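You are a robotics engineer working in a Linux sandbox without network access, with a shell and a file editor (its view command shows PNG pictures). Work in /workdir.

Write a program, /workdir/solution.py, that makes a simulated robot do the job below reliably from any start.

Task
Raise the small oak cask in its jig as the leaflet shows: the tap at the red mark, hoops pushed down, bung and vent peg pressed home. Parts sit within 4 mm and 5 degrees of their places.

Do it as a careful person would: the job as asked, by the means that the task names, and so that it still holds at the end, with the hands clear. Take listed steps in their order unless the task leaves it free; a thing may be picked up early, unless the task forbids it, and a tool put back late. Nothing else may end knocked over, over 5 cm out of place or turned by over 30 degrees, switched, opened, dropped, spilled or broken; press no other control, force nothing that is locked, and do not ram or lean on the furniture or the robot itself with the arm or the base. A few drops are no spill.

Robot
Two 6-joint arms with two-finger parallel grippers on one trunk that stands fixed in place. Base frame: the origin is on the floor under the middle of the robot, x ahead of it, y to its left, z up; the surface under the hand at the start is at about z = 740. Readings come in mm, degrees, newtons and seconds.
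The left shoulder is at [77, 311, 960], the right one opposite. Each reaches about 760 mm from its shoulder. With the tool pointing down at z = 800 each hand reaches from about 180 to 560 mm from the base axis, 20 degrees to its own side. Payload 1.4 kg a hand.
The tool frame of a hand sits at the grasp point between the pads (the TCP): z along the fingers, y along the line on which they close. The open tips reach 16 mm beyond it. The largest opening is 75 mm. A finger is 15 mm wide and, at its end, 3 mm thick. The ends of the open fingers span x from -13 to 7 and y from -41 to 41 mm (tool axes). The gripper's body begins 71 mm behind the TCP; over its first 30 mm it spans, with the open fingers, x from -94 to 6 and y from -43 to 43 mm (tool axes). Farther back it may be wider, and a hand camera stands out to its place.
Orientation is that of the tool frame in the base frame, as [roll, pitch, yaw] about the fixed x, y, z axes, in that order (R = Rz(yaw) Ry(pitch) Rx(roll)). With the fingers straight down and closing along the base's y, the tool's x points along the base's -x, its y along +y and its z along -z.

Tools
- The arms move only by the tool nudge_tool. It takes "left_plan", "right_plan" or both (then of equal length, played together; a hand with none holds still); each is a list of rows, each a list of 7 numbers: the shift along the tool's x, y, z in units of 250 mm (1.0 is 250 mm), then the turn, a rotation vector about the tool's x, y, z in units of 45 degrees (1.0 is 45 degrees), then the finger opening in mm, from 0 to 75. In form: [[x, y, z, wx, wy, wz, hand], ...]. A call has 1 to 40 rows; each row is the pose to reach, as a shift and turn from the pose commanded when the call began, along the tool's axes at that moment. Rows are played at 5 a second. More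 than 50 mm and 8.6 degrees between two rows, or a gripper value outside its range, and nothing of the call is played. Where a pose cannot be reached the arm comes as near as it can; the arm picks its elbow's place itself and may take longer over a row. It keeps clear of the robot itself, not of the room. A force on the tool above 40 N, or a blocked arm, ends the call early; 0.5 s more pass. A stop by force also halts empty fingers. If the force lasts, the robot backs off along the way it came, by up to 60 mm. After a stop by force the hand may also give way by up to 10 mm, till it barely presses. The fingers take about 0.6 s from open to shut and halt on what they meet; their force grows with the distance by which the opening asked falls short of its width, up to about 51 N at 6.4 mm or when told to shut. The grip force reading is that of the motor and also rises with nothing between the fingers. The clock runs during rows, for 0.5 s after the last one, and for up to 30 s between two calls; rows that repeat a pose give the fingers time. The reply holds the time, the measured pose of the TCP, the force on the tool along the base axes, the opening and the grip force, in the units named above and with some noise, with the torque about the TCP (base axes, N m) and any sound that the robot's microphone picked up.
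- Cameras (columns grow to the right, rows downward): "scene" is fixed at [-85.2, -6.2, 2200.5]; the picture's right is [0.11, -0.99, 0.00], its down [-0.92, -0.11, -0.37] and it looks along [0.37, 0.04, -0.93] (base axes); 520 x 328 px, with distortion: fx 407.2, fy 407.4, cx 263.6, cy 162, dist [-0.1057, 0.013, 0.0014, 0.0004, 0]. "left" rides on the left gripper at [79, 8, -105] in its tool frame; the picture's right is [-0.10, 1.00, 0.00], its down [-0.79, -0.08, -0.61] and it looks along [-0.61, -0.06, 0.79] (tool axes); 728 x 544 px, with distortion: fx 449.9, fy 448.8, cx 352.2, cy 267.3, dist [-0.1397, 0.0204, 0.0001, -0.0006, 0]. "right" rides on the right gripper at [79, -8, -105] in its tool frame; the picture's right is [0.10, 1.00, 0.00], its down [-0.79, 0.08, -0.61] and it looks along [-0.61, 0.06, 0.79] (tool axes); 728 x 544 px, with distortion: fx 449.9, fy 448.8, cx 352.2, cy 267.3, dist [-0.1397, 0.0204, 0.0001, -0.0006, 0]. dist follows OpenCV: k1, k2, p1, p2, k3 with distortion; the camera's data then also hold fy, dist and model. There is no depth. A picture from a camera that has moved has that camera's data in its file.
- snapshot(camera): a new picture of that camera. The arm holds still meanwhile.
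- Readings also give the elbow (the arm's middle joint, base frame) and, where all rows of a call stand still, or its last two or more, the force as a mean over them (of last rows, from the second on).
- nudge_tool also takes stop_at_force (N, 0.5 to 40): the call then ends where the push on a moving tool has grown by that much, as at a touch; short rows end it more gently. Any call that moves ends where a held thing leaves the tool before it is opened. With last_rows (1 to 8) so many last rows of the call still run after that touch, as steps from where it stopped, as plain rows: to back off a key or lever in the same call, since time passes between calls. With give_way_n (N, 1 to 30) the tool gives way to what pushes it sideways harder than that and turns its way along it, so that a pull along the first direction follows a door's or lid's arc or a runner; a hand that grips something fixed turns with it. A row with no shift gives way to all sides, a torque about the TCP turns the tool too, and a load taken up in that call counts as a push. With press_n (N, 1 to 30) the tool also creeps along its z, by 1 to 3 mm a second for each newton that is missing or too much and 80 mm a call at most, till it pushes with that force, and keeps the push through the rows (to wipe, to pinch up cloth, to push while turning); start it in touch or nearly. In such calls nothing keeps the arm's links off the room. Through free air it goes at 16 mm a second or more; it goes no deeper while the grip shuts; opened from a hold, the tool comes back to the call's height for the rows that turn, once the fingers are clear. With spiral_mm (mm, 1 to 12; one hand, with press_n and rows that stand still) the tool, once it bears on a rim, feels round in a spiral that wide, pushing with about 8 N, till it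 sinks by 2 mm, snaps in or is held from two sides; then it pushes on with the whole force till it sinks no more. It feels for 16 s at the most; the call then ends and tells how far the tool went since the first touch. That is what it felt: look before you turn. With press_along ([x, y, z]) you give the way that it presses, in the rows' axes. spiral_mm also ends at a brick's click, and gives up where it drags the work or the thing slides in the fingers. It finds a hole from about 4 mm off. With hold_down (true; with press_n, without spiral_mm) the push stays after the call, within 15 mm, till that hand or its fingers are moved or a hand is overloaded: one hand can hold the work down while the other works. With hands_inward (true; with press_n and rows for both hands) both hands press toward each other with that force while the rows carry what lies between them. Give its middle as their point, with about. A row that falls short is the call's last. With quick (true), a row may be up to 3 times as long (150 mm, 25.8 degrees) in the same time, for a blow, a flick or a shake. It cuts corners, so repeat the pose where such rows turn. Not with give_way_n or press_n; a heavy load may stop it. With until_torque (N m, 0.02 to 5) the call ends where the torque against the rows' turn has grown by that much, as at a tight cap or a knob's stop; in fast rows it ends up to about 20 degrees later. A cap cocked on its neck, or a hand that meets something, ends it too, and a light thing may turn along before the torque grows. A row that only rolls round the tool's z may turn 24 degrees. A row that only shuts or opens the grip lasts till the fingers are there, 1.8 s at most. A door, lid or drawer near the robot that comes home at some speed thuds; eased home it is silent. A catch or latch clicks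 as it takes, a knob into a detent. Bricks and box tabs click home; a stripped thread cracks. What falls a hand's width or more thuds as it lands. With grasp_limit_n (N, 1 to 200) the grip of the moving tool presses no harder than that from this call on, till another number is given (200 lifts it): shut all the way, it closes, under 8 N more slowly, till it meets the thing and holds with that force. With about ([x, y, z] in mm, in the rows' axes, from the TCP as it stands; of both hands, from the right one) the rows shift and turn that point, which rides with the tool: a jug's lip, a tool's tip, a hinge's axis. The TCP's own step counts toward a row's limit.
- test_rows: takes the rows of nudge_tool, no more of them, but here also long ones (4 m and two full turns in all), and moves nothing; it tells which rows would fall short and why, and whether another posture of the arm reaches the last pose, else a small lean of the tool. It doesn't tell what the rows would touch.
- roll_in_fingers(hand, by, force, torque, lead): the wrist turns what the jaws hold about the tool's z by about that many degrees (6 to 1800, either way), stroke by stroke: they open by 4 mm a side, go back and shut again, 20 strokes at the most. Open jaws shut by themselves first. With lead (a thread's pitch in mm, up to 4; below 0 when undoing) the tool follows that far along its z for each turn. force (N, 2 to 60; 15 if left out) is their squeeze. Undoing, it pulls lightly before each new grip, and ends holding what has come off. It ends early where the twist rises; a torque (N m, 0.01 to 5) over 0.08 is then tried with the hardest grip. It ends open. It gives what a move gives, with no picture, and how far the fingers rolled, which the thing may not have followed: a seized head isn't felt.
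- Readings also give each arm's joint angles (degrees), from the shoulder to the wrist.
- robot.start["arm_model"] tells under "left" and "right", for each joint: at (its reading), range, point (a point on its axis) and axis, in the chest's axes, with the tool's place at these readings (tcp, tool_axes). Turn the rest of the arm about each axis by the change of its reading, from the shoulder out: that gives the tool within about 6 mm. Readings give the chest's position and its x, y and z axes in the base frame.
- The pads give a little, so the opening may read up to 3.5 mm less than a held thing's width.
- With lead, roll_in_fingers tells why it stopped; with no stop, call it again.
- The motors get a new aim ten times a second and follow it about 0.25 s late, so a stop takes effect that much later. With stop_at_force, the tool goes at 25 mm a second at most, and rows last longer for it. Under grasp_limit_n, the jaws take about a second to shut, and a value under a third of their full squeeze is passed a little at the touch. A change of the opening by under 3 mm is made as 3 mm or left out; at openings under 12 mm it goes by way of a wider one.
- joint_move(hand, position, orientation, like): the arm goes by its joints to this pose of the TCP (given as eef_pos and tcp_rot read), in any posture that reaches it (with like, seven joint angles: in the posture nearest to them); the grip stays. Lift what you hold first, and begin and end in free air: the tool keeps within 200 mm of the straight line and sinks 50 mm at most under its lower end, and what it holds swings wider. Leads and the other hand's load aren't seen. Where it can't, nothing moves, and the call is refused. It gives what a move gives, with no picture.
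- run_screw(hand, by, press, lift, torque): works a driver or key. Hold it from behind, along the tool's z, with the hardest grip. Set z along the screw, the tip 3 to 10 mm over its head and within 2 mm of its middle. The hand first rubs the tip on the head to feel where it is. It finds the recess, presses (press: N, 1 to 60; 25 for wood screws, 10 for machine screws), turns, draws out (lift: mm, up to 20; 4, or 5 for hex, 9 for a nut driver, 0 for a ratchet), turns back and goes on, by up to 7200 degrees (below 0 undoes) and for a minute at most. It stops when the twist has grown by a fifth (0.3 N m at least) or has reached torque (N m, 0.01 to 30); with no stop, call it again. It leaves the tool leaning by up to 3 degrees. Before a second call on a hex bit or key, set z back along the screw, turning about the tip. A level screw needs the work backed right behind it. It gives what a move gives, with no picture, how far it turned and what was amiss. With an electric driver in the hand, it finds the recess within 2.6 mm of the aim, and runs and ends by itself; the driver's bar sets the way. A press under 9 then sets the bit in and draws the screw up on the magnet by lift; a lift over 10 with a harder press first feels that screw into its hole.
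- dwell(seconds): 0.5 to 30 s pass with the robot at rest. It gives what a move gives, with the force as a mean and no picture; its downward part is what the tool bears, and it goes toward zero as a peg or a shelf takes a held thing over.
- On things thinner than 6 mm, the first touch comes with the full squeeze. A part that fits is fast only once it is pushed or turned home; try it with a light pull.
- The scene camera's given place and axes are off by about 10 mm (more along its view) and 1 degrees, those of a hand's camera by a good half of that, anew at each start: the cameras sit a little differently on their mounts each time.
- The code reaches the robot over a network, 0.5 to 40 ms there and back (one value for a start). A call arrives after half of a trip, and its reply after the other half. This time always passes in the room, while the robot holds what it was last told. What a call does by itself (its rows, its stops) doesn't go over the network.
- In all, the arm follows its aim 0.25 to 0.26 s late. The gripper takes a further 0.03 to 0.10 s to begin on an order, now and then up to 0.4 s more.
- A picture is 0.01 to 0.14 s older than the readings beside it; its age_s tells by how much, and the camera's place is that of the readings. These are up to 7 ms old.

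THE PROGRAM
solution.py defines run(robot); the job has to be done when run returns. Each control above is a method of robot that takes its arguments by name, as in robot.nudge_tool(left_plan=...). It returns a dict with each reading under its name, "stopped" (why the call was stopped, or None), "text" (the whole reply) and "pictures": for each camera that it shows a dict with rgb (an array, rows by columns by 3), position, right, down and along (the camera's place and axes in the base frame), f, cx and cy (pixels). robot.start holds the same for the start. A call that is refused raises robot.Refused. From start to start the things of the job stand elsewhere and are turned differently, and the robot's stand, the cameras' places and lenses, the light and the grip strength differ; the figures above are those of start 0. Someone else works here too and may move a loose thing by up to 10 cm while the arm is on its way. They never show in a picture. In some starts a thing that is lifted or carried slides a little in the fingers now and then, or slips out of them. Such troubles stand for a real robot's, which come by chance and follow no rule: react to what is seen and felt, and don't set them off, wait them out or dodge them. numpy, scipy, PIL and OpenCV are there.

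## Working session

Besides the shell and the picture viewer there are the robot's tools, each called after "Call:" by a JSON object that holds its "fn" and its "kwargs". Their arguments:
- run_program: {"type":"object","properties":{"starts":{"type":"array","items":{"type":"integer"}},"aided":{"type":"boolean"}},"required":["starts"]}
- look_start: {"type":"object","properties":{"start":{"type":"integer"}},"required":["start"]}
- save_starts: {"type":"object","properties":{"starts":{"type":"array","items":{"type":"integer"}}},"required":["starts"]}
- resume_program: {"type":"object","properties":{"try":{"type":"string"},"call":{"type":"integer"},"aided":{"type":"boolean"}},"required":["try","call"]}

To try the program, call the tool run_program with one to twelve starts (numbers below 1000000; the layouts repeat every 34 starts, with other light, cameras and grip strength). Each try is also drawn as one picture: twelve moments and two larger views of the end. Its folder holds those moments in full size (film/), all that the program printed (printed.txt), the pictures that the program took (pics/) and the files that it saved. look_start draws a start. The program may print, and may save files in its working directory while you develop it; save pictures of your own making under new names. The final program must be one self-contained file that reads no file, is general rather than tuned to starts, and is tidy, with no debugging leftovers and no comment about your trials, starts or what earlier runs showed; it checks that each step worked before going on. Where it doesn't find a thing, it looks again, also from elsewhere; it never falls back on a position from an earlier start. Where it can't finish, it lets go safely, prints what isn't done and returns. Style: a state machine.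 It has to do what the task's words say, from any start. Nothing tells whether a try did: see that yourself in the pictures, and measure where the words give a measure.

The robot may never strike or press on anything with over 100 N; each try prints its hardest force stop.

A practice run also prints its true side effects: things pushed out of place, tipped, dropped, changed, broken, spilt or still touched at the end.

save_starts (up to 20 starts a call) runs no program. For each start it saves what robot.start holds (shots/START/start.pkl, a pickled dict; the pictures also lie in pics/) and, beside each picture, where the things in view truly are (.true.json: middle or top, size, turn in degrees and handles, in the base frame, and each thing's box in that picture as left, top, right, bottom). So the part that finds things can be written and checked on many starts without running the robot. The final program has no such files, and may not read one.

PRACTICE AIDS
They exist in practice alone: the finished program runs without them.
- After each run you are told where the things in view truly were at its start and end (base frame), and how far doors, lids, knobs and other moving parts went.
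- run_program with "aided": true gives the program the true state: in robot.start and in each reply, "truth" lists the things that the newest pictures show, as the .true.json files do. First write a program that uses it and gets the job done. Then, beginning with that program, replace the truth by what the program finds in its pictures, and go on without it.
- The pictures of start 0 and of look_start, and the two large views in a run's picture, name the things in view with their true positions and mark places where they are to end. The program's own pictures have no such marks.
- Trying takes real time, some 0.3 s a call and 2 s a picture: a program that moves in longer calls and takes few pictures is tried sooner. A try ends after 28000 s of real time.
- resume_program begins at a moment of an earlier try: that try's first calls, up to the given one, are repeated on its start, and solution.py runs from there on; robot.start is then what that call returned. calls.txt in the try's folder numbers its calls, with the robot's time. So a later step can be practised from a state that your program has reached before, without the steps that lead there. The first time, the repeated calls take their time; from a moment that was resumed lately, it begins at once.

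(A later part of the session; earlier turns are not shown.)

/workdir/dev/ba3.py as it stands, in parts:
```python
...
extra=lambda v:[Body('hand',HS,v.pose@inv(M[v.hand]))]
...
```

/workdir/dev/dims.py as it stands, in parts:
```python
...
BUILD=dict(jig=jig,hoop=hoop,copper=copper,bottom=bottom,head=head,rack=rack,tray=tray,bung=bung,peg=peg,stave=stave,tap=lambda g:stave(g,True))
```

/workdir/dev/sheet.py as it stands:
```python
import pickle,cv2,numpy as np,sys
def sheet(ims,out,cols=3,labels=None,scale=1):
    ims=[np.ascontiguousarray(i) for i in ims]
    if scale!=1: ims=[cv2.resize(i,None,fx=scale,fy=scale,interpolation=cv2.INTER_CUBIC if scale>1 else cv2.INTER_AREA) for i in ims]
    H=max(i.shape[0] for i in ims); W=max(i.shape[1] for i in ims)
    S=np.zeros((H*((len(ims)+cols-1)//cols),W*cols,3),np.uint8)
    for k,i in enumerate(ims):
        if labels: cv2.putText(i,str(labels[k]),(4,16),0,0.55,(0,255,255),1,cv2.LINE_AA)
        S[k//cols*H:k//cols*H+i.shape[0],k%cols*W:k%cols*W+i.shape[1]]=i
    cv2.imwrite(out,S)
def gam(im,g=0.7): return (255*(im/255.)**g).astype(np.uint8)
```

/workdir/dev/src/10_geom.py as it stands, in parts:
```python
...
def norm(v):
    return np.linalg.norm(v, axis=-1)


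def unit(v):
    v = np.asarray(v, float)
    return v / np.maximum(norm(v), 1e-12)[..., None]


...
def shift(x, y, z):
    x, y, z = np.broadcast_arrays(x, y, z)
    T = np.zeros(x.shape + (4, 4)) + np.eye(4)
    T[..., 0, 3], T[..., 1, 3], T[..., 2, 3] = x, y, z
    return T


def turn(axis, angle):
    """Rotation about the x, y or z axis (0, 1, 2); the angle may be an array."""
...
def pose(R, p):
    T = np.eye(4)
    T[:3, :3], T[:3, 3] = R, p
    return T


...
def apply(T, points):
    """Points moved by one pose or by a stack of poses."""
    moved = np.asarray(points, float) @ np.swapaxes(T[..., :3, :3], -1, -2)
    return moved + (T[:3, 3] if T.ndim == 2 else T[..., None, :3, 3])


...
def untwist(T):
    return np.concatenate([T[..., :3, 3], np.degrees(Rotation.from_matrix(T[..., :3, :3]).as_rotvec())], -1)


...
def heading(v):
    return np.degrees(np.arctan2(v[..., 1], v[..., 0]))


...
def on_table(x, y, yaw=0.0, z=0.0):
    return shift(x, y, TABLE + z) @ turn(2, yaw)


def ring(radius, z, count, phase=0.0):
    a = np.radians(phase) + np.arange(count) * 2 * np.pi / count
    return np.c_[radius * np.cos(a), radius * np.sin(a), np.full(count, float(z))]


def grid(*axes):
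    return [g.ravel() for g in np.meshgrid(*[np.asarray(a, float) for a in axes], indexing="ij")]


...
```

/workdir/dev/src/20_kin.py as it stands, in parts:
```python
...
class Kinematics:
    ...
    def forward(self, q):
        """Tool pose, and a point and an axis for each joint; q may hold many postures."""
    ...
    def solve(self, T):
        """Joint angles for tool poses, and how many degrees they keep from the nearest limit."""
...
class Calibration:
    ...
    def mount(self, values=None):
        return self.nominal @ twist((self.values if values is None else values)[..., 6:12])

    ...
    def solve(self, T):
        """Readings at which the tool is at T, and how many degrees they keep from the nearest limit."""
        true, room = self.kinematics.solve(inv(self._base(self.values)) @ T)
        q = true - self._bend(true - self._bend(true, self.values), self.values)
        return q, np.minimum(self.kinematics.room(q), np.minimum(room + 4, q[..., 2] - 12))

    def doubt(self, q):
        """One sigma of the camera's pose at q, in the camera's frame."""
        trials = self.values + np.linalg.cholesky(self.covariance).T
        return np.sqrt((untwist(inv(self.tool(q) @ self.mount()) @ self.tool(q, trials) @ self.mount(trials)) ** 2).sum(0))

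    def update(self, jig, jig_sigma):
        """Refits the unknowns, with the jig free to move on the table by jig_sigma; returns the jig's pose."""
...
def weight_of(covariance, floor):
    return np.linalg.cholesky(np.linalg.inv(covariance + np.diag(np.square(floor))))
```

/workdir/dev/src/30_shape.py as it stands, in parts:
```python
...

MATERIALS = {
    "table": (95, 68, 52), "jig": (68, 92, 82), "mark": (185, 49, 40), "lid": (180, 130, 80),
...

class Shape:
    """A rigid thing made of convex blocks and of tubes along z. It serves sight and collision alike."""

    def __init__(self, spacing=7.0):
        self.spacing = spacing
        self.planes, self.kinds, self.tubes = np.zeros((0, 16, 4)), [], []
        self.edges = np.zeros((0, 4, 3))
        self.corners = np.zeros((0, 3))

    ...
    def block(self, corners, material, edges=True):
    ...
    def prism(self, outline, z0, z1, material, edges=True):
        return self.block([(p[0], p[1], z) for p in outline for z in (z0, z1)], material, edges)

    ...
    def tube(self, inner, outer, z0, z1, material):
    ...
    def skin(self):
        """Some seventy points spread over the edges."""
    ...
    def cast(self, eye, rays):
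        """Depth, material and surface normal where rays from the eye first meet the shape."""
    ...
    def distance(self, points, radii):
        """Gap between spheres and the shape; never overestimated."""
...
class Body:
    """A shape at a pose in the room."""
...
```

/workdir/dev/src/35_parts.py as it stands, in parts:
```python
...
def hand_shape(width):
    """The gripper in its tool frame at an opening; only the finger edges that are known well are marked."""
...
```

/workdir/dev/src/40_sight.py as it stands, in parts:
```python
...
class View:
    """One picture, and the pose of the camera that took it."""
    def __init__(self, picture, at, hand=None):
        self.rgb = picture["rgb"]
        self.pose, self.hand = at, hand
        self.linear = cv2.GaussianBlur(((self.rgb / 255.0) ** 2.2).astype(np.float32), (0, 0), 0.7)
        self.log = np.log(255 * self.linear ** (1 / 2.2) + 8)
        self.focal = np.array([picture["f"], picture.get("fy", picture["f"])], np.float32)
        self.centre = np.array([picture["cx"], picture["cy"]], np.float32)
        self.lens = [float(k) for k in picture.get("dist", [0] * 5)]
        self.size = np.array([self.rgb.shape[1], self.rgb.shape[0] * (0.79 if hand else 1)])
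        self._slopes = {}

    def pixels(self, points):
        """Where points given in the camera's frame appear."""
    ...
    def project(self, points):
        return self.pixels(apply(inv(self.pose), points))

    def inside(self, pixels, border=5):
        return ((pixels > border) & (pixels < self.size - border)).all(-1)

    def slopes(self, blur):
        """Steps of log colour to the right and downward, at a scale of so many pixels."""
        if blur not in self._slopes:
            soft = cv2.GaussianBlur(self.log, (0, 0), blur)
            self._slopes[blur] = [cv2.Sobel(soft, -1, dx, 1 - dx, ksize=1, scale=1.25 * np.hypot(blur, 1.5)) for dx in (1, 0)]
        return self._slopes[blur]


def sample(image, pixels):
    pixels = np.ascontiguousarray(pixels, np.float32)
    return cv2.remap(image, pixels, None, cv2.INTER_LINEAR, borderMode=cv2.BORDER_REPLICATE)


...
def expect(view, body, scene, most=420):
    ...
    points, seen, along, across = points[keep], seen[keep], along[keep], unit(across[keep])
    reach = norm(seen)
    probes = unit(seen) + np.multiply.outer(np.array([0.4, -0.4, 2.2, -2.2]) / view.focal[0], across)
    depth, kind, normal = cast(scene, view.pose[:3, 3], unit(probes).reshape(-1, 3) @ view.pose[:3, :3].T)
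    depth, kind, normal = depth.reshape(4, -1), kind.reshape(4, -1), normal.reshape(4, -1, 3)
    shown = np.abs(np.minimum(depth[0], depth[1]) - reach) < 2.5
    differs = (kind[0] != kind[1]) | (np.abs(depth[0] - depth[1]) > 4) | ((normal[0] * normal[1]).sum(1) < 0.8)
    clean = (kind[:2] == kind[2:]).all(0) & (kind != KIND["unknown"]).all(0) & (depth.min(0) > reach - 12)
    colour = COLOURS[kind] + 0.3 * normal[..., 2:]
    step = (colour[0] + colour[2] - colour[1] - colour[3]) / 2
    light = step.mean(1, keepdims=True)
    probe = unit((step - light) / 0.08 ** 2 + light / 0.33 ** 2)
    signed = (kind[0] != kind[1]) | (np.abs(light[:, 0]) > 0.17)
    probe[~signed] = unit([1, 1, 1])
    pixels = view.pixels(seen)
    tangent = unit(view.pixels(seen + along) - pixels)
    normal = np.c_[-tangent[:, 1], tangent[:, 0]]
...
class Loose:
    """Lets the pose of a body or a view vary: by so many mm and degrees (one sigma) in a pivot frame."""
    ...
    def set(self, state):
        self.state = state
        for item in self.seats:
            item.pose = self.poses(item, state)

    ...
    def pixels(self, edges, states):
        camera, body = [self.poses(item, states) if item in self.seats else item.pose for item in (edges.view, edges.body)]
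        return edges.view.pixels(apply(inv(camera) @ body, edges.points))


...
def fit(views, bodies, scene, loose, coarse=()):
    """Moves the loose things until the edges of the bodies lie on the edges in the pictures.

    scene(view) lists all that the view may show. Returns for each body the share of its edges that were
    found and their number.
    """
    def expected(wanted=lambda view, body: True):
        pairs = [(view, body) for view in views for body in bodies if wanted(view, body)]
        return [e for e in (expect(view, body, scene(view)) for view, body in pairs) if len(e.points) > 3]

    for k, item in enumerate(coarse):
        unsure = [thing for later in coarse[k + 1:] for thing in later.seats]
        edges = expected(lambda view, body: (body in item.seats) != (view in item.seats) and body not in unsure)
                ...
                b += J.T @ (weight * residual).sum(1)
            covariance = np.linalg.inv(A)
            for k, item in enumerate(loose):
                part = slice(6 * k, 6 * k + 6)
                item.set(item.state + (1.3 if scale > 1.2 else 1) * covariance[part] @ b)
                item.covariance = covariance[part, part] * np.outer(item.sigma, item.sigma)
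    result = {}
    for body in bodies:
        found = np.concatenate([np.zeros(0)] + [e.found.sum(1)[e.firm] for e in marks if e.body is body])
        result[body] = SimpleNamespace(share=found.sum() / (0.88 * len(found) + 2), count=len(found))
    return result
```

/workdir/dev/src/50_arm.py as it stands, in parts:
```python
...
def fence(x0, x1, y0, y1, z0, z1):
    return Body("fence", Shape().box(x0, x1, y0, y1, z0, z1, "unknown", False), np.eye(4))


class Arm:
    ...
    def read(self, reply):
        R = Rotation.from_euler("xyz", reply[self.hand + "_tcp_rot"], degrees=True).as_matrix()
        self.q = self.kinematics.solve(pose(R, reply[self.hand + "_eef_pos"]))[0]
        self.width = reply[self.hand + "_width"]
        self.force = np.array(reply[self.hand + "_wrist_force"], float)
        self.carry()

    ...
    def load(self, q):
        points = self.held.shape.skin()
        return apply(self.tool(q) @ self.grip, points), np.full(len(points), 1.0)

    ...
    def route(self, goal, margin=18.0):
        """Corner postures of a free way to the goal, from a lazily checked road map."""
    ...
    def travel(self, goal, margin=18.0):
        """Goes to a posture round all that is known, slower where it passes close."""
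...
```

View /workdir/pics/a.png

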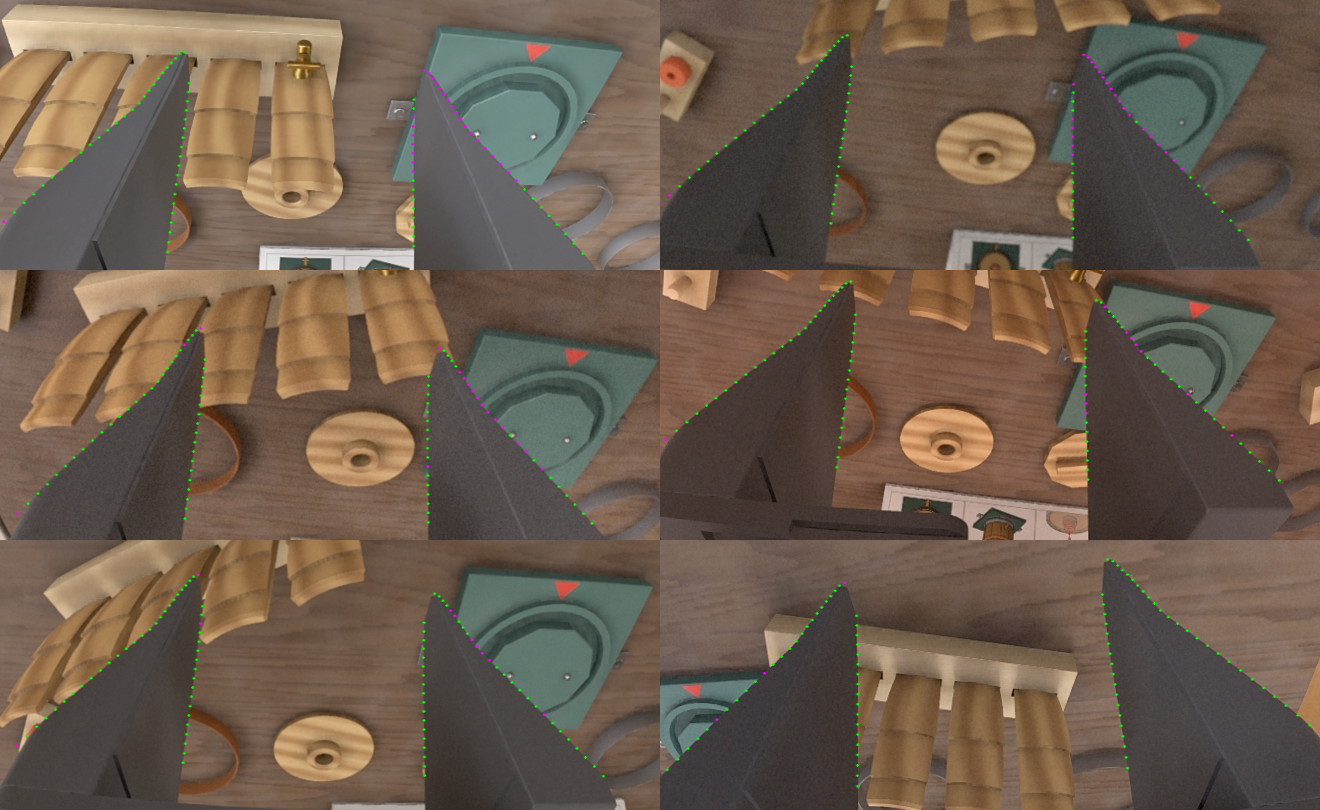

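```bash
cd /workdir/dev; cat > /tmp/v.py <<'E'
import sys; sys.path.insert(0,'/workdir/dev')
from ba3 import *
G2,P,VP,M2=pickle.load(open('/workdir/dev/tc3.pkl','rb'))
for b,p in zip(B,P): b.pose=p; b.shape=BUILD[b.kind](G2)
rows=[]
for v,p in zip(V,VP):
    v.pose=p; rng=np.random.default_rng(0)
    d=unit(np.c_[rng.uniform(-.8,.8,6000),rng.uniform(-.6,.3,6000),np.ones(6000)]); u=v.pixels(d*100)
    S=B+extra(v); t,k,n=cast(S,v.pose[:3,3],d@v.pose[:3,:3].T); ok=v.inside(u)
    for o in ([.005,0,0],[-.005,0,0],[0,.005,0],[0,-.005,0]): ok&=cast(S,v.pose[:3,3],unit(d+o)@v.pose[:3,:3].T)[1]==k
    X=v.pose[:3,3]+(d@v.pose[:3,:3].T)*t[:,None]; ok&=(X[:,0]<740)&(X[:,0]>200)&(np.abs(X[:,1])<490)
    c=sample(v.log,u[None])[0]; base=np.median(c[ok&(k==0)],0); 
    rows.append(np.c_[k,n[:,2],c-base,np.full(len(k),v.hand=='left'),np.tile(base,(len(k),1))][ok])
R=np.concatenate(rows)
for name,k in KIND.items():
  for lab,sel in (('top',R[:,1]>.8),('side',np.abs(R[:,1])<.4)):
    for hh in (1,0):
        r=R[(R[:,0]==k)&sel&(R[:,5]==hh)]
        if len(r)>15:
            c=r[:,2:5]; f=np.c_[c.mean(1),c[:,0]-c[:,1],c[:,1]-c[:,2]]
            print(name,lab,hh,len(r),'light,rg,gb',np.median(f,0),'sd',(np.percentile(f,84,0)-np.percentile(f,16,0))/2,'rgb',np.exp(np.median(c,0)+COLOURS[0])-8)
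print(np.exp(R[::12000,6:])-8)
E
python /tmp/v.py
```

```text
left namespace(share=np.float64(0.469894228947318), count=90) [-3.69 -1.94  4.81  0.13 -0.06  0.03] [0.81 0.61 0.57 0.24 0.31 0.22] 0.11443877220153809
right namespace(share=np.float64(0.9412108470149353), count=90) [ 2.38  0.17 -2.67 -0.34 -0.01  0.01] [0.72 0.29 0.27 0.15 0.25 0.14] 0.08114814758300781
table top 1 57971 light,rg,gb [ 0.   -0.   -0.01] sd [0.16 0.03 0.04] rgb [95. 68. 52.]
table top 0 73616 light,rg,gb [ 0.  0. -0.] sd [0.14 0.03 0.04] rgb [95. 68. 52.]
jig top 1 31986 light,rg,gb [ 0.13 -0.53 -0.13] sd [0.2  0.03 0.02] rgb [71.23 91.48 81.16]
jig top 0 16380 light,rg,gb [ 0.25 -0.54 -0.12] sd [0.16 0.03 0.02] rgb [ 80.6  104.34  91.99]
jig side 1 2237 light,rg,gb [-0.4  -0.54 -0.12] sd [0.23 0.04 0.03] rgb [38.2  50.58 44.02]
jig side 0 1807 light,rg,gb [-0.34 -0.54 -0.11] sd [0.22 0.05 0.03] rgb [41.12 54.24 46.77]
mark top 1 67 light,rg,gb [ 0.22  0.94 -0.04] sd [0.05 0.06 0.03] rgb [230.44  60.57  47.92]
mark top 0 44 light,rg,gb [ 0.28  0.98 -0.03] sd [0.04 0.06 0.03] rgb [251.4   63.68  50.43]
lid top 1 7101 light,rg,gb [0.66 0.01 0.2 ] sd [0.15 0.04 0.04] rgb [207.46 148.06  92.1 ]
lid top 0 5732 light,rg,gb [0.62 0.02 0.23] sd [0.16 0.04 0.03] rgb [204.25 143.53  86.6 ]
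lid side 1 1465 light,rg,gb [-0.01  0.08  0.27] sd [0.35 0.05 0.06] rgb [113.06  72.73  39.99]
lid side 0 661 light,rg,gb [0.05 0.07 0.27] sd [0.33 0.05 0.06] rgb [116.33  76.82  42.26]
pine top 1 1525 light,rg,gb [ 0.58 -0.05  0.1 ] sd [0.15 0.02 0.03] rgb [176.24 133.73  93.71]
pine top 0 3431 light,rg,gb [ 0.59 -0.03  0.12] sd [0.18 0.03 0.04] rgb [182.82 136.72  91.98]
pine side 1 745 light,rg,gb [ 0.13 -0.02  0.16] sd [0.14 0.02 0.03] rgb [115.04  84.03  53.84]
pine side 0 1481 light,rg,gb [ 0.23 -0.03  0.13] sd [0.18 0.03 0.04] rgb [125.17  92.66  61.23]
oak top 1 231 light,rg,gb [0.3  0.07 0.26] sd [0.31 0.04 0.05] rgb [150.52 100.25  58.03]
oak top 0 275 light,rg,gb [0.42 0.08 0.27] sd [0.3  0.04 0.03] rgb [173.57 114.67  66.77]
oak side 1 2814 light,rg,gb [0.06 0.11 0.33] sd [0.19 0.03 0.04] rgb [123.83  78.85  41.74]
oak side 0 2739 light,rg,gb [0.13 0.11 0.33] sd [0.21 0.03 0.04] rgb [134.    85.2   44.57]
iron top 1 122 light,rg,gb [ 0.21 -0.19 -0.19] sd [0.11 0.01 0.01] rgb [97.39 85.66 81.14]
iron top 0 18 light,rg,gb [ 0.14 -0.18 -0.17] sd [0.05 0.02 0.02] rgb [93.24 80.33 74.16]
iron side 1 1370 light,rg,gb [-0.18 -0.15 -0.17] sd [0.15 0.03 0.04] rgb [66.15 55.14 51.11]
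iron side 0 1260 light,rg,gb [-0.08 -0.15 -0.16] sd [0.13 0.03 0.03] rgb [73.59 61.77 56.64]
copper side 1 158 light,rg,gb [-0.49  0.37  0.44] sd [0.11 0.03 0.05] rgb [86.85 40.32 16.19]
copper side 0 543 light,rg,gb [-0.51  0.39  0.45] sd [0.23 0.07 0.11] rgb [87.82 39.04 15.39]
rubber top 0 309 light,rg,gb [0.27 0.66 0.29] sd [0.13 0.04 0.06] rgb [222.77  79.13  44.53]
rubber side 0 127 light,rg,gb [-0.12  0.72  0.35] sd [0.21 0.05 0.07] rgb [157.55  51.49  24.78]
hand top 0 529 light,rg,gb [-0.19 -0.2  -0.2 ] sd [0.19 0.03 0.03] rgb [61.32 54.71 53.22]
hand side 1 16187 light,rg,gb [-0.3  -0.19 -0.19] sd [0.19 0.03 0.04] rgb [55.88 48.37 45.26]
hand side 0 14816 light,rg,gb [-0.33 -0.18 -0.17] sd [0.22 0.04 0.05] rgb [54.34 46.75 43.27]
unknown top 0 189 light,rg,gb [0.14 0.04 0.39] sd [0.36 0.08 0.24] rgb [128.22  88.07  48.38]
unknown side 1 40 light,rg,gb [ 0.23 -0.06  0.04] sd [0.32 0.01 0.04] rgb [118.36  90.67  67.44]
unknown side 0 309 light,rg,gb [-0.42 -0.14 -0.13] sd [0.41 0.09 0.16] rgb [49.3  41.94 36.92]
[[61.87 45.14 34.79]
 [78.1  56.5  42.88]
 [71.93 53.14 42.3 ]
 [82.14 58.48 43.16]
 [86.18 62.15 46.78]
 [82.16 58.85 44.07]
 [90.42 66.52 51.66]
 [92.62 67.91 51.62]
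 [83.22 60.15 45.85]
 [76.5  54.72 41.26]
 [82.43 59.01 44.12]
 [70.34 52.77 41.59]
 [56.47 41.81 32.52]
 [60.41 45.04 35.33]
 [61.85 45.6  35.13]
 [66.27 48.97 37.82]
 [81.62 63.73 53.23]
 [65.77 49.3  38.93]
 [70.97 54.04 44.1 ]
 [64.69 48.58 38.2 ]
 [65.78 48.73 37.71]
 [60.47 45.19 35.32]]
```

```bash
cd /workdir/dev; python - <<'E'
s=open('src/30_shape.py').read()
old=s[s.index("MATERIALS = {"):s.index("class Shape:")]
new='''# Log colour of an upright face against the table top: lightness, red over green, green over blue.
MATERIALS = {
    "table": (-0.4, 0, 0), "jig": (-0.25, -0.53, -0.12), "mark": (-0.15, 0.96, -0.03), "lid": (0.18, 0.03, 0.22),
    "pine": (0.18, -0.03, 0.12), "oak": (0.08, 0.1, 0.32), "brass": (-0.35, 0.0, 0.62), "iron": (-0.15, -0.16, -0.17),
    "copper": (-0.5, 0.36, 0.42), "rubber": (-0.12, 0.68, 0.31), "hand": (-0.45, -0.19, -0.19), "unknown": (0.7, -0.25, -0.2),
}
KIND = {name: k for k, name in enumerate(MATERIALS)}
TO_TONES = np.array([[1 / 3, 1, 0], [1 / 3, -1, 1], [1 / 3, 0, -1]])
TONES = np.array(list(MATERIALS.values()))
COLOURS = TONES @ np.linalg.inv(TO_TONES)
TOP_LIGHT = 0.4


'''
s=s.replace(old,new); open('src/30_shape.py','w').write(s)
s=open('src/40_sight.py').read()
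s=s.replace("COLOURS[kind] + 0.3 * normal[..., 2:]","COLOURS[kind] + TOP_LIGHT * normal[..., 2:]")
s=s.replace('''        found = np.concatenate([np.zeros(0)] + [e.found.sum(1)[e.firm] for e in marks if e.body is body])
        result[body] = SimpleNamespace(share=found.sum() / (0.88 * len(found) + 2), count=len(found))
''','''        found, firm = np.hstack([np.zeros((2, 0))] + [[e.found.sum(1), e.firm] for e in marks if e.body is body])
        share, faint = [(found * part).sum() / (0.88 * part.sum() + 2) for part in (firm, 1 - firm)]
        result[body] = SimpleNamespace(share=share, faint=faint, count=int(firm.sum()))
''').replace('''Returns for each body the share of its edges that were
    found and their number.''','''Returns for each body the share of its edges against other
    materials that were found, their number, and the share found of the fainter edges within it.''')
s=s.replace('''    def slopes(self, blur):''','''    def materials(self, points):
        """For a grid of points in the room: how likely each material is where they appear, and which do appear."""
        if self._tones is None:
            tones = cv2.GaussianBlur(self.log, (0, 0), 0.8) @ TO_TONES.astype(np.float32)
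            table = np.c_[tuple(grid(np.arange(230, 740, 9), np.arange(-480, 560, 9), [TABLE]))]
            pixels, shown = self.shows(table)
            bare = sample(tones, pixels[None, shown if shown.sum() > 50 else slice(None)])[0]
            common = np.median(bare, 0)
            for _ in range(3):
                common = np.median(bare[np.argsort(norm((bare - common) * [0.2, 1, 1]))[:len(bare) // 2]], 0)
            self._tones = tones - common
        pixels, shown = self.shows(points)
        away = sample(self._tones, pixels)[..., None, :] - TONES.astype(np.float32)
        lowest = np.where(np.arange(len(TONES)) == KIND["table"], 0.2, 0).astype(np.float32)
        away[..., 0] -= np.clip(away[..., 0], lowest, TOP_LIGHT)
        odds = (1 + ((away / np.float32([0.2, 0.055, 0.07])) ** 2).sum(-1) / 6) ** -5
        return odds / (odds.sum(-1, keepdims=True) + 0.003), shown

    def shows(self, points):
        """Pixels of points, and which of them lie in the picture and clear of the fingers."""
        seen = apply(inv(self.pose), points)
        pixels = self.pixels(seen)
        shown = self.inside(pixels) & (norm(seen[..., :2]) < 1.3 * seen[..., 2])
        return pixels, shown & (sample(self.covered, pixels.reshape(-1, pixels.shape[-2], 2)).reshape(shown.shape) == 0)

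    def slopes(self, blur):''').replace('''        self._slopes = {}
''','''        self.covered = np.zeros(self.rgb.shape[:2], np.uint8)
        self._slopes, self._tones = {}, None

    def cover(self, hand):
        """Marks the pixels that the fingers hide."""
        for corners in hand.shape.corners[:64].reshape(8, 8, 3):
            cv2.fillConvexPoly(self.covered, cv2.convexHull(self.project(apply(hand.pose, corners)).astype(np.int32)), 1)
        self.covered = cv2.dilate(self.covered, np.ones((9, 9), np.uint8))
''')
s+='''

def candidates(views, shape, yaws, middle, reach, count, z=0.0, step=2.5):
    """The likeliest poses of a shape that stands upright at height z, from the colours in the views."""
    x, y = [np.arange(c - r, c + r, step) for c, r in zip(middle, reach)]
    height = 2 * shape.half[2]
    points = np.stack(grid(x, y, [TABLE + z + shape.middle[2] + 0.1 * height]), -1).reshape(len(x), len(y), 3)
    likely, weight = np.zeros((len(x), len(y), len(TONES)), np.float32), np.full((len(x), len(y), 1), 1e-3, np.float32)
    for view in views:
        chances, shown = view.materials(points)
        steep = (shown * unit(view.pose[:3, 3] - points)[..., 2] ** 3)[..., None]
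        likely += chances * steep
        weight += steep
    likely /= weight
    hidden = np.where(weight[..., 0] < 0.01, 0.35, 0.5 * likely[..., KIND["oak"]]).astype(np.float32)
    size = int((norm(shape.half[:2]) + 0.5 * height + 14) / step)
    down = np.stack(grid(*[np.arange(-size, size + 1) * step] * 2, [-1e4]), -1)
    scores = []
    for yaw in yaws:
        depth, kind, _ = [a.reshape(2 * size + 1, -1) for a in shape.cast(UP * 1e4, unit(apply(turn(2, -yaw), down)))]
        solid = np.isfinite(depth)
        gap = ndimage.distance_transform_edt(~solid) * step
        around = (gap > 0.5 * height) & (gap < 0.5 * height + 12)
        score = 0
        for material in set(kind[solid]) - {KIND["unknown"]}:
            on = solid & (kind == material)
            alike = likely[..., WOODS if material in WOODS else [material]].sum(-1)
            kernels = [np.float32(part / part.sum()) for part in (on, around)]
            inside, outside = [cv2.filter2D(image, -1, kernel, borderType=cv2.BORDER_CONSTANT)
                               for image, kernel in zip((alike + hidden, alike), kernels)]
            score = score + (inside - outside) * (1 if on.sum() > 0.1 * solid.sum() else 0.3)
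        scores.append(score)
    scores, found = np.array(scores), []
    while len(found) < count and scores.max() > 0.12:
        k, i, j = np.unravel_index(scores.argmax(), scores.shape)
        found.append((on_table(x[i], y[j], yaws[k], z), scores[k, i, j]))
        scores[:, np.hypot(x[:, None] - x[i], y - y[j]) < max(12, 0.6 * shape.half[:2].min())] = 0
    return found
'''
s=s.replace("\n\ndef candidates","\n\nWOODS = [KIND[\"lid\"], KIND[\"pine\"]]\n\n\ndef candidates",1) if 0 else s
open('src/40_sight.py','w').write(s)
s=open('src/30_shape.py').read()
s=s.replace("TOP_LIGHT = 0.4\n","TOP_LIGHT = 0.4\nWOODS = [KIND[\"lid\"], KIND[\"pine\"]]\n"); open('src/30_shape.py','w').write(s)
E
cat > src/36_parts.py <<'E'


def stave_shape(tap):
    """A stave in the cask's frame: it stands on z = 0 with its round face toward +x."""
    shape, half = Shape(6.0), np.radians(17.8)

    def section(z, outer, inner):
        a = np.linspace(-half, half, 7)
        return np.r_[np.c_[outer * np.cos(a), outer * np.sin(a), np.full(7, z)],
                     [(inner, side * inner * np.tan(half), z) for side in (1, -1)]]

    for run in STAVE_RUNS:
        for lower, upper in zip(run, run[1:]):
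            shape.block(np.r_[section(*lower), section(*upper)], "oak")
    angles = np.linspace(-half, half, 5)
    for pair in zip(angles, angles[1:]):
        shape.block([(r * np.cos(a), r * np.sin(a), z) for a in pair for r, z in STAVE_RIM], "oak")
    return shape.box(64, 96, -14, 14, 28, 58, "unknown", False) if tap else shape


STAVE_RUNS = [[(0, 62.3, 53), (21, 62.3, 53)], [(21, 65, 53), (42, 68, 55.5), (62, 69.8, 58.5), (90, 69.3, 58.5)],
              [(90, 67.8, 58.5), (107, 67, 56), (130, 64.3, 53.5)], [(130, 62.3, 53.5), (141, 62.3, 53)]]
STAVE_RIM = [(62.3, 141), (62.3, 147), (61, 150), (57, 150), (57, 141)]
STAVE, TAP_STAVE = stave_shape(False), stave_shape(True)
JIG = (Shape().box(-95, 90, -90, 90, 0, 14, "jig").tube(68.2, 75.2, 13, 22, "jig")
       .prism(ring(55.4, 0, 10, 18), 13, 28, "jig").prism([(-93.7, -12.3), (-93.7, 12.3), (-76.5, 0)], 14.7, 15, "mark"))
IRON = Shape().tube(62.7, 64.7, 0, 20, "iron")
COPPER = Shape().tube(67.8, 69.3, 0, 16, "copper")
BOTTOM = Shape().prism(ring(55.1, 0, 10), 0, 8.3, "lid").box(-40, 40, -8, 8, 1, 22, "lid")
HEAD = Shape(6.0).tube(10.3, 55.7, 0, 8, "lid").tube(10.3, 18.8, 1, 21, "lid")
BUNG = Shape(3.0).tube(4.1, 14.6, 13, 28, "rubber").tube(4.1, 10, 0, 13.5, "rubber")
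PEG = Shape(2.5).tube(0, 6, 13, 36.5, "pine").tube(0, 4, 0, 13.5, "pine")
RACK = Shape().box(-135.5, 135.5, -27, 37.1, 0, 26.2, "pine")
TRAY = Shape(5.0).box(-50, 50, -22, 22, 0, 19.4, "pine")
SOCKETS = [shift(52 * k, 1, 6) @ turn(2, -90) @ shift(-61, 0, 0) for k in range(-2, 3)]
E
cat > src/60_cell.py <<'E'


class Cell:
    """The two arms, their cameras, and what is known of the things on the table."""

    def __init__(self, robot):
        self.robot = robot
        self.bodies = {}
        self.unseen = fence(150, 900, -700, 800, 700, 912)
        self.leaflet = Body("leaflet", Shape().box(0, 200, -170, 430, -20, 330, "unknown", False), on_table(738, 0) @ turn(1, 14))
        self.fences = [self.unseen, self.leaflet, fence(-300, 135, -600, 600, 0, 905), fence(-300, 120, -190, 190, 0, 1700),
                       fence(0, 1200, -1200, -575, 0, 930)]
        self.arms = {hand: Arm(self, hand) for hand in HANDS}

    def other(self, arm):
        return self.arms[HANDS[arm.hand == "left"]]

    def add(self, name, shape, at):
        self.bodies[name] = Body(name, shape, at)
        return self.bodies[name]

    def note(self, reply):
        for arm in self.arms.values():
            arm.read(reply)
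        return reply

    def gaps(self, points, radii, skip=()):
        """Least distance of each set of spheres from the table and the things on it."""
        flat, sizes = points.reshape(-1, 3), np.broadcast_to(radii, points.shape[:-1]).ravel()
        gap = np.minimum(flat[:, 2] - sizes - TABLE, 80)
        for body in [*self.bodies.values(), *self.fences]:
            if body not in skip:
                box = apply(body.pose, body.shape.corners)
                near = np.flatnonzero(((flat > box.min(0) - 90) & (flat < box.max(0) + 90)).all(1))
                if len(near):
                    gap[near] = np.minimum(gap[near], body.shape.distance(apply(inv(body.pose), flat[near]), sizes[near]))
        return gap.reshape(points.shape[:-1]).min(-1)

    # looking

    def view_of(self, arm, picture):
        view = View(picture, arm.tool() @ arm.calibration.mount(), arm.hand)
        other = self.other(arm)
        joints = other.kinematics.forward(other.q)[1]
        limbs = Shape()
        for a, b in zip(joints[1:4], joints[2:5]):
            limbs.block([end + 38 * np.array(c) for end in (a, b) for c in ((1, 1, 0), (1, -1, 0), (-1, 0, 1), (-1, 0, -1))], "unknown", False)
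        view.q, view.fingers = arm.q.copy(), hand_shape(round(arm.width, 1))
        view.blockers = [Body("hand", hand_shape(round(other.width, 1)), other.tool()), Body("arm", limbs, np.eye(4))]
        view.cover(self.own_hand(view))
        return view

    def look(self, arm):
        self.note(self.robot.dwell(seconds=0.5))
        return self.view_of(arm, self.robot.snapshot(camera=arm.hand)["pictures"][arm.hand])

    def own_hand(self, view):
        return Body("hand", view.fingers, view.pose @ inv(self.arms[view.hand].calibration.mount()))

    def scene(self, view):
        return [*self.bodies.values(), *view.blockers, self.own_hand(view)]

    def renew(self, views):
        """Gives earlier views the camera poses of the present calibration."""
        for view in views:
            calibration = self.arms[view.hand].calibration
            view.pose = calibration.tool(view.q) @ calibration.mount()

    def viewpoints(self, arm, target, distance, elevation, count=6000, row=140):
        """Free postures from which the arm's camera has the target near the given row of its picture."""
        rng = np.random.default_rng(len(self.bodies))
        azimuth = heading(target - arm.kinematics.base) + rng.uniform(-110, 110, count)
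        cameras = (shift(*target) @ turn(2, azimuth) @ turn(1, 90 + rng.uniform(*elevation, count))
                   @ shift(0, 0, -rng.uniform(*distance, count)) @ turn(2, rng.uniform(-180, 180, count))
                   @ turn(0, -np.degrees(np.arctan((267 - row) / 450))))
        q, room = arm.solve(cameras @ inv(arm.calibration.mount()))
        q = q[room > 7][:300]
        return q[arm.gaps(q, skip=[self.other(arm)]) > 22] if len(q) else q

    def park(self, arm):
        """Takes the arm out of the other's way, to its own side."""
        side = 1 if arm.hand == "left" else -1
        arm.local = np.eye(4)
        arm.travel(np.array([18.0 * side, -22, 118, 50, 0, 0]))

    # calibration

    def sight_fingers(self, view):
        calibration = self.arms[view.hand].calibration
        hand, kept = self.own_hand(view), view.pose
        view.pose = hand.pose @ calibration.nominal
        loose = Loose(view, 1.3 * calibration.SIGMA[6:12])
        result = fit([view], [hand], lambda view: [hand, *self.bodies.values()], [loose], [loose])[hand]
        if result.share > 0.7:
            calibration.mounts.append((inv(hand.pose) @ view.pose, weight_of(loose.covariance, [0.2] * 3 + [0.1] * 3)))
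        view.pose = kept

    def sight_jig(self, view):
        """Finds the jig in a view without trusting the camera's pose; returns where it appears to stand."""
        calibration = self.arms[view.hand].calibration
        known = self.bodies.get("jig")
        middle, reach = (known.pose[:2, 3], (70, 70)) if known else ((560, 50), (330, 420))
        yaws = heading(known.pose[:, 0]) + np.arange(-9, 10, 3) if known else np.arange(-180, 180, 6)
        for at, _ in candidates([view], JIG, yaws, middle, reach, 1, step=2.5 if known else 4.0):
            jig = Body("jig", JIG, at)
            sight = apply(inv(at), view.pose[:3, 3])
            line = turn(2, heading(sight)) @ turn(1, np.degrees(np.arccos(unit(sight)[2])))
            loose = Loose(jig, [5, 5, 18, 3, 3, 3], shift(0, 0, 14) @ line)
            others = [body for body in self.bodies.values() if body is not known]
            fit([view], [jig], lambda view: [jig, self.own_hand(view), *view.blockers, *others], [loose], [loose])
            kept, loose = view.pose, Loose(view, [12, 12, 12, 3, 3, 3])
            result = fit([view], [jig], lambda view: [jig, self.own_hand(view), *view.blockers, *others], [loose])[jig]
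            seen, view.pose = inv(jig.pose) @ view.pose, kept
            if result.share > 0.7 and result.faint > 0.45 and result.count > 40:
                calibration.sightings.append((view.q, seen, weight_of(loose.covariance, [0.5] * 3 + [0.08] * 3)))
                return at
        return None

    def calibrate(self, arm, distance, count):
        """Looks at the jig from postures that differ as much as they can from those used so far."""
        jig, views = self.bodies["jig"], []
        options = self.viewpoints(arm, jig.pose[:3, 3] + 20 * UP, distance, (40, 88))
        options = options[arm.gaps(options) > 22]
        options = options[[clear_view(self, arm, q, jig) > 0.75 for q in options]]
        chosen, spread = [], np.array([0.5, 1, 1, 1.3, 1.3, 0.6])
        used = [q for q, _, _ in arm.calibration.sightings] or [arm.q]
        while len(chosen) < min(count, len(options)):
            chosen.append(options[cdist(options * spread, np.array(used + chosen) * spread).min(1).argmax()])
        while chosen:
            arm.travel(chosen.pop(int(np.argmin(norm((chosen - arm.q) * arm.LEVER)))), 25)
            views.append(self.look(arm))
            if len(arm.calibration.mounts) < 5:
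                self.sight_fingers(views[-1])
            self.sight_jig(views[-1])
            jig.pose = arm.calibration.update(jig.pose, np.array([30, 30, 5]) * self.jig_free)
        return views


def clear_view(cell, arm, q, body, points=None, blockers=()):
    """The share of a body's points that the arm's camera would see from posture q."""
    tool = arm.tool(q)
    camera = tool @ arm.calibration.mount()
    points = apply(body.pose, body.shape.skin() if points is None else points)
    seen = apply(inv(camera), points)
    x, y = seen[:, 0] / seen[:, 2], seen[:, 1] / seen[:, 2]
    framed = (seen[:, 2] > 60) & (np.abs(x) < 0.78) & (y > -0.58) & (y < 0.33)
    scene = [other for other in cell.bodies.values() if other is not body and other.shape.half[2] > 20]
    scene += [Body("hand", hand_shape(round(arm.opening)), tool), *blockers]
    depth = cast(scene, camera[:3, 3], unit(points - camera[:3, 3]))[0]
    return (framed & (depth > norm(seen) - 3)).mean()
E
cat > build.py <<'E'
import glob,sys,os
parts=[f for f in sorted(glob.glob('/workdir/dev/src/*.py'))]
s=''.join(open(f).read() for f in parts)
for x in sys.argv[1:]: s+='\n\n'+open('/workdir/dev/'+x).read()
compile(s,'solution.py','exec'); open('/workdir/solution.py','w').write(s); print(len(s.splitlines()),'lines')
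E
cat > dbg.py <<'E'
# ---- practice only
import pickle as _pk, time as _tm, sys as _sys, traceback as _tb
np.set_printoptions(precision=1,suppress=True,linewidth=200)
DBG=SimpleNamespace(calls=0,fits=[],truth={},t0=_tm.time(),clock=0,log=[])
SHAPES={k:v for k,v in list(globals().items()) if isinstance(v,Shape)}
def P(*a):
    print('[%d %ds %ds]'%(DBG.calls,DBG.clock,_tm.time()-DBG.t0),*[('%.2f'%x if isinstance(x,(float,np.floating)) else x) for x in a],flush=True)
class Rec:
    def __init__(s,r): s._r=r; s.start=r.start; s.Refused=r.Refused; [p.__setitem__('id','000_'+c) for c,p in r.start['pictures'].items()]; DBG.truth=r.start.get('truth',[])
    def __getattr__(s,n):
        f=getattr(s._r,n)
        def g(**k):
            r=f(**k); DBG.calls+=1; DBG.clock=r.get('clock',DBG.clock)
            for c,p in (r.get('pictures') or {}).items(): p['id']='%03d_%s'%(DBG.calls,c)
            if r.get('truth'): DBG.truth=r['truth']
            if r.get('stopped') or any(w in r['text'] for w in ('short','sound','heard','reach','click','thud')): P('REPLY',n,r.get('stopped'),[l for l in r['text'].split('\n') if not l.startswith(('left_','right_','chest','clock'))])
            DBG.last=r
            return r
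        return g
_vinit=View.__init__
def _vi(s,picture,at,hand=None):
    _vinit(s,picture,at,hand); s.meta={k:v for k,v in picture.items() if k!='rgb'}
View.__init__=_vi
def _sh(sh):
    for k,v in SHAPES.items():
        if v is sh: return k
    return ('raw',sh.planes,sh.kinds,sh.tubes,sh.edges,sh.corners)
_fit=fit
def fit(views,bodies,scene,loose,coarse=()):
    ids={}; B=[]
    def ref(b):
        if b not in ids: ids[b]=len(B); B.append([b,b.pose.copy()])
        return ids[b]
    rec=dict(call=DBG.calls,by=_sys._getframe(1).f_code.co_name,views=[(v.meta,v.pose.copy(),v.hand,[ref(b) for b in scene(v)]) for v in views],bodies=[ref(b) for b in bodies])
    key=lambda t:('v',views.index(t)) if isinstance(t,View) else ('b',ref(t))
    rec['loose']=[([key(t) for t in l.seats if not isinstance(t,View) or t in views],l.sigma,l.frame,l in coarse) for l in loose]
    r=_fit(views,bodies,scene,loose,coarse)
    rec['B']=[(b.name,_sh(b.shape),p,b.pose.copy()) for b,p in B]; rec['after']=[v.pose.copy() for v in views]; rec['res']=[vars(r[b]) for b in bodies]
    DBG.fits.append(rec)
    if rec['by'] not in QUIET: P(' fit#%d'%(len(DBG.fits)-1),rec['by'],[v.meta['id'] for v in views][:3],' '.join('%s %.2f/%.2f/%d'%(b.name,r[b].share,r[b].faint,r[b].count) for b in bodies),*[l.state*l.sigma for l in loose[:4]])
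    return r
QUIET=set()
def guarded(f):
    def run(robot):
        try: f(Rec(robot))
        except BaseException: _tb.print_exc(file=_sys.stdout)
        _pk.dump((DBG.fits,DBG.log),open('fits.pkl','wb'))
    return run
E
cat > exp1.py <<'E'
def survey(cell):
    views=[]
    for arm in cell.arms.values():
        v=cell.view_of(arm,cell.robot.start['pictures'][arm.hand]); cell.sight_fingers(v); views.append(v)
        arm.calibration.update(np.eye(4),np.zeros(3))
    for arm in sorted(cell.arms.values(),key=lambda a:-a.tool()[2,3]): cell.park(arm)
    for arm,spots in ((cell.arms['left'],[(430,400),(660,420),(660,120),(500,90)]),(cell.arms['right'],[(440,-380),(660,-250),(400,-130),(600,-30)])):
        for x,y in spots:
            Q=cell.viewpoints(arm,np.array([x,y,750.]),(300,420),(45,88))
            cams=arm.tool(Q)@arm.calibration.mount()
            steep=unit(cams[:,:3,3]-[x,y,750])[:,2]
            arm.travel(Q[np.argmax(steep-np.abs(Q[:,5])/300-np.abs(Q[:,4])/300)],25); views.append(cell.look(arm))
        if 'jig' not in cell.bodies:
            at=cell.sight_jig(views[-1]); cell.add('jig',JIG,at)
        cell.jig_free=arm.hand=='left'
        views+=cell.calibrate(arm,(280,380),6)
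        P(arm.hand,'jig',untwist(cell.bodies['jig'].pose),np.round(arm.calibration.values,2).tolist(),arm.calibration.misfit)
        cell.park(arm)
    cell.renew(views)
    return views
@guarded
def run(robot):
    cell=Cell(robot)
    views=survey(cell)
    DBG.log.append(([(v.meta,v.pose,v.hand,v.q,[(b.name,_sh(b.shape),b.pose) for b in v.blockers]) for v in views],cell.bodies['jig'].pose,{h:(a.calibration.values,a.calibration.sightings,a.calibration.mounts) for h,a in cell.arms.items()}))
    P('done')
E
python build.py dbg.py exp1.py
cat > /tmp/v.py <<'E'
import sys; sys.path.insert(0,'/workdir/dev')
from core import *
s=pickle.load(open('/workdir/shots/0/start.pkl','rb'))
cell=Cell(SimpleNamespace(start=s))
for arm in cell.arms.values():
    side=1 if arm.hand=='left' else -1
    q=np.array([18.0 * side, -22, 118, 50, 0, 0]); print(untwist(arm.tool(q)),arm.gaps(q),arm.gaps(arm.q)); t=time.time(); print(arm.route(q),time.time()-t)
    for x,y in [(430,400),(660,420),(660,120),(500,90)] if side>0 else [(440,-380),(660,-250),(400,-130),(600,-30)]:
        t=time.time(); Q=cell.viewpoints(arm,np.array([x,y,750.]),(300,420),(45,88)); print(len(Q),time.time()-t)
    v=cell.view_of(arm,s['pictures'][arm.hand]); cell.sight_fingers(v); arm.calibration.update(np.eye(4),np.zeros(3)); print(arm.calibration.values, arm.calibration.doubt(arm.q))
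    t=time.time(); print(cell.sight_jig(v),time.time()-t)
cell.add('jig',JIG,on_table(490,90)); Q=cell.viewpoints(arm,np.array([490,90,760.]),(280,380),(40,88)); t=time.time(); print(np.round([clear_view(cell,arm,q,cell.bodies['jig']) for q in Q],1),time.time()-t)
E
python /tmp/v.py
```

```text
1212 lines
[315.4  382.9  953.9  -22.93 144.77   6.94] 24.96104972748908 73.75717937978341
[array([ 18., -22., 118.,  50.,   0.,   0.])] 0.006707191467285156
111 0.027228593826293945
85 0.0271456241607666
66 0.02701282501220703
58 0.026671171188354492
[ 0.    0.    0.    0.    0.    0.   -3.65 -2.82  5.74 -0.18  0.01  0.2   0.    0.    0.    0.    0.    0.    0.    0.    0.45  0.3 ] [ 9.5   9.02 11.26  2.66  2.49  2.49]
None 0.7037954330444336
[ 315.46 -383.14  953.94   22.93  144.77   -6.94] 24.997074863290162 21.9901073902346
[array([-18., -22., 118.,  50.,   0.,   0.])] 0.006806373596191406
114 0.02268528938293457
88 0.02270221710205078
62 0.022824525833129883
47 0.022574901580810547Traceback (most recent call last):
  File "/tmp/v.py", line 10, in <module>
    v=cell.view_of(arm,s['pictures'][arm.hand]); cell.sight_fingers(v); arm.calibration.update(np.eye(4),np.zeros(3)); print(arm.calibration.values, arm.calibration.doubt(arm.q))
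                                                                        ~~~~~~~~~~~~~~~~~~~~~~^^^^^^^^^^^^^^^^^^^^^^^
  File "/workdir/dev/src/20_kin.py", line 132, in update
    errors = np.hstack([error / (1 + (error[0] ** 2).sum() / 20) ** 0.5 for error in errors])
    return _nx.concatenate(arrs, 1, dtype=dtype, casting=casting)
           ~~~~~~~~~~~~~~~^^^^^^^^^^^^^^^^^^^^^^^^^^^^^^^^^^^^^^^
ValueError: need at least one array to concatenate
```

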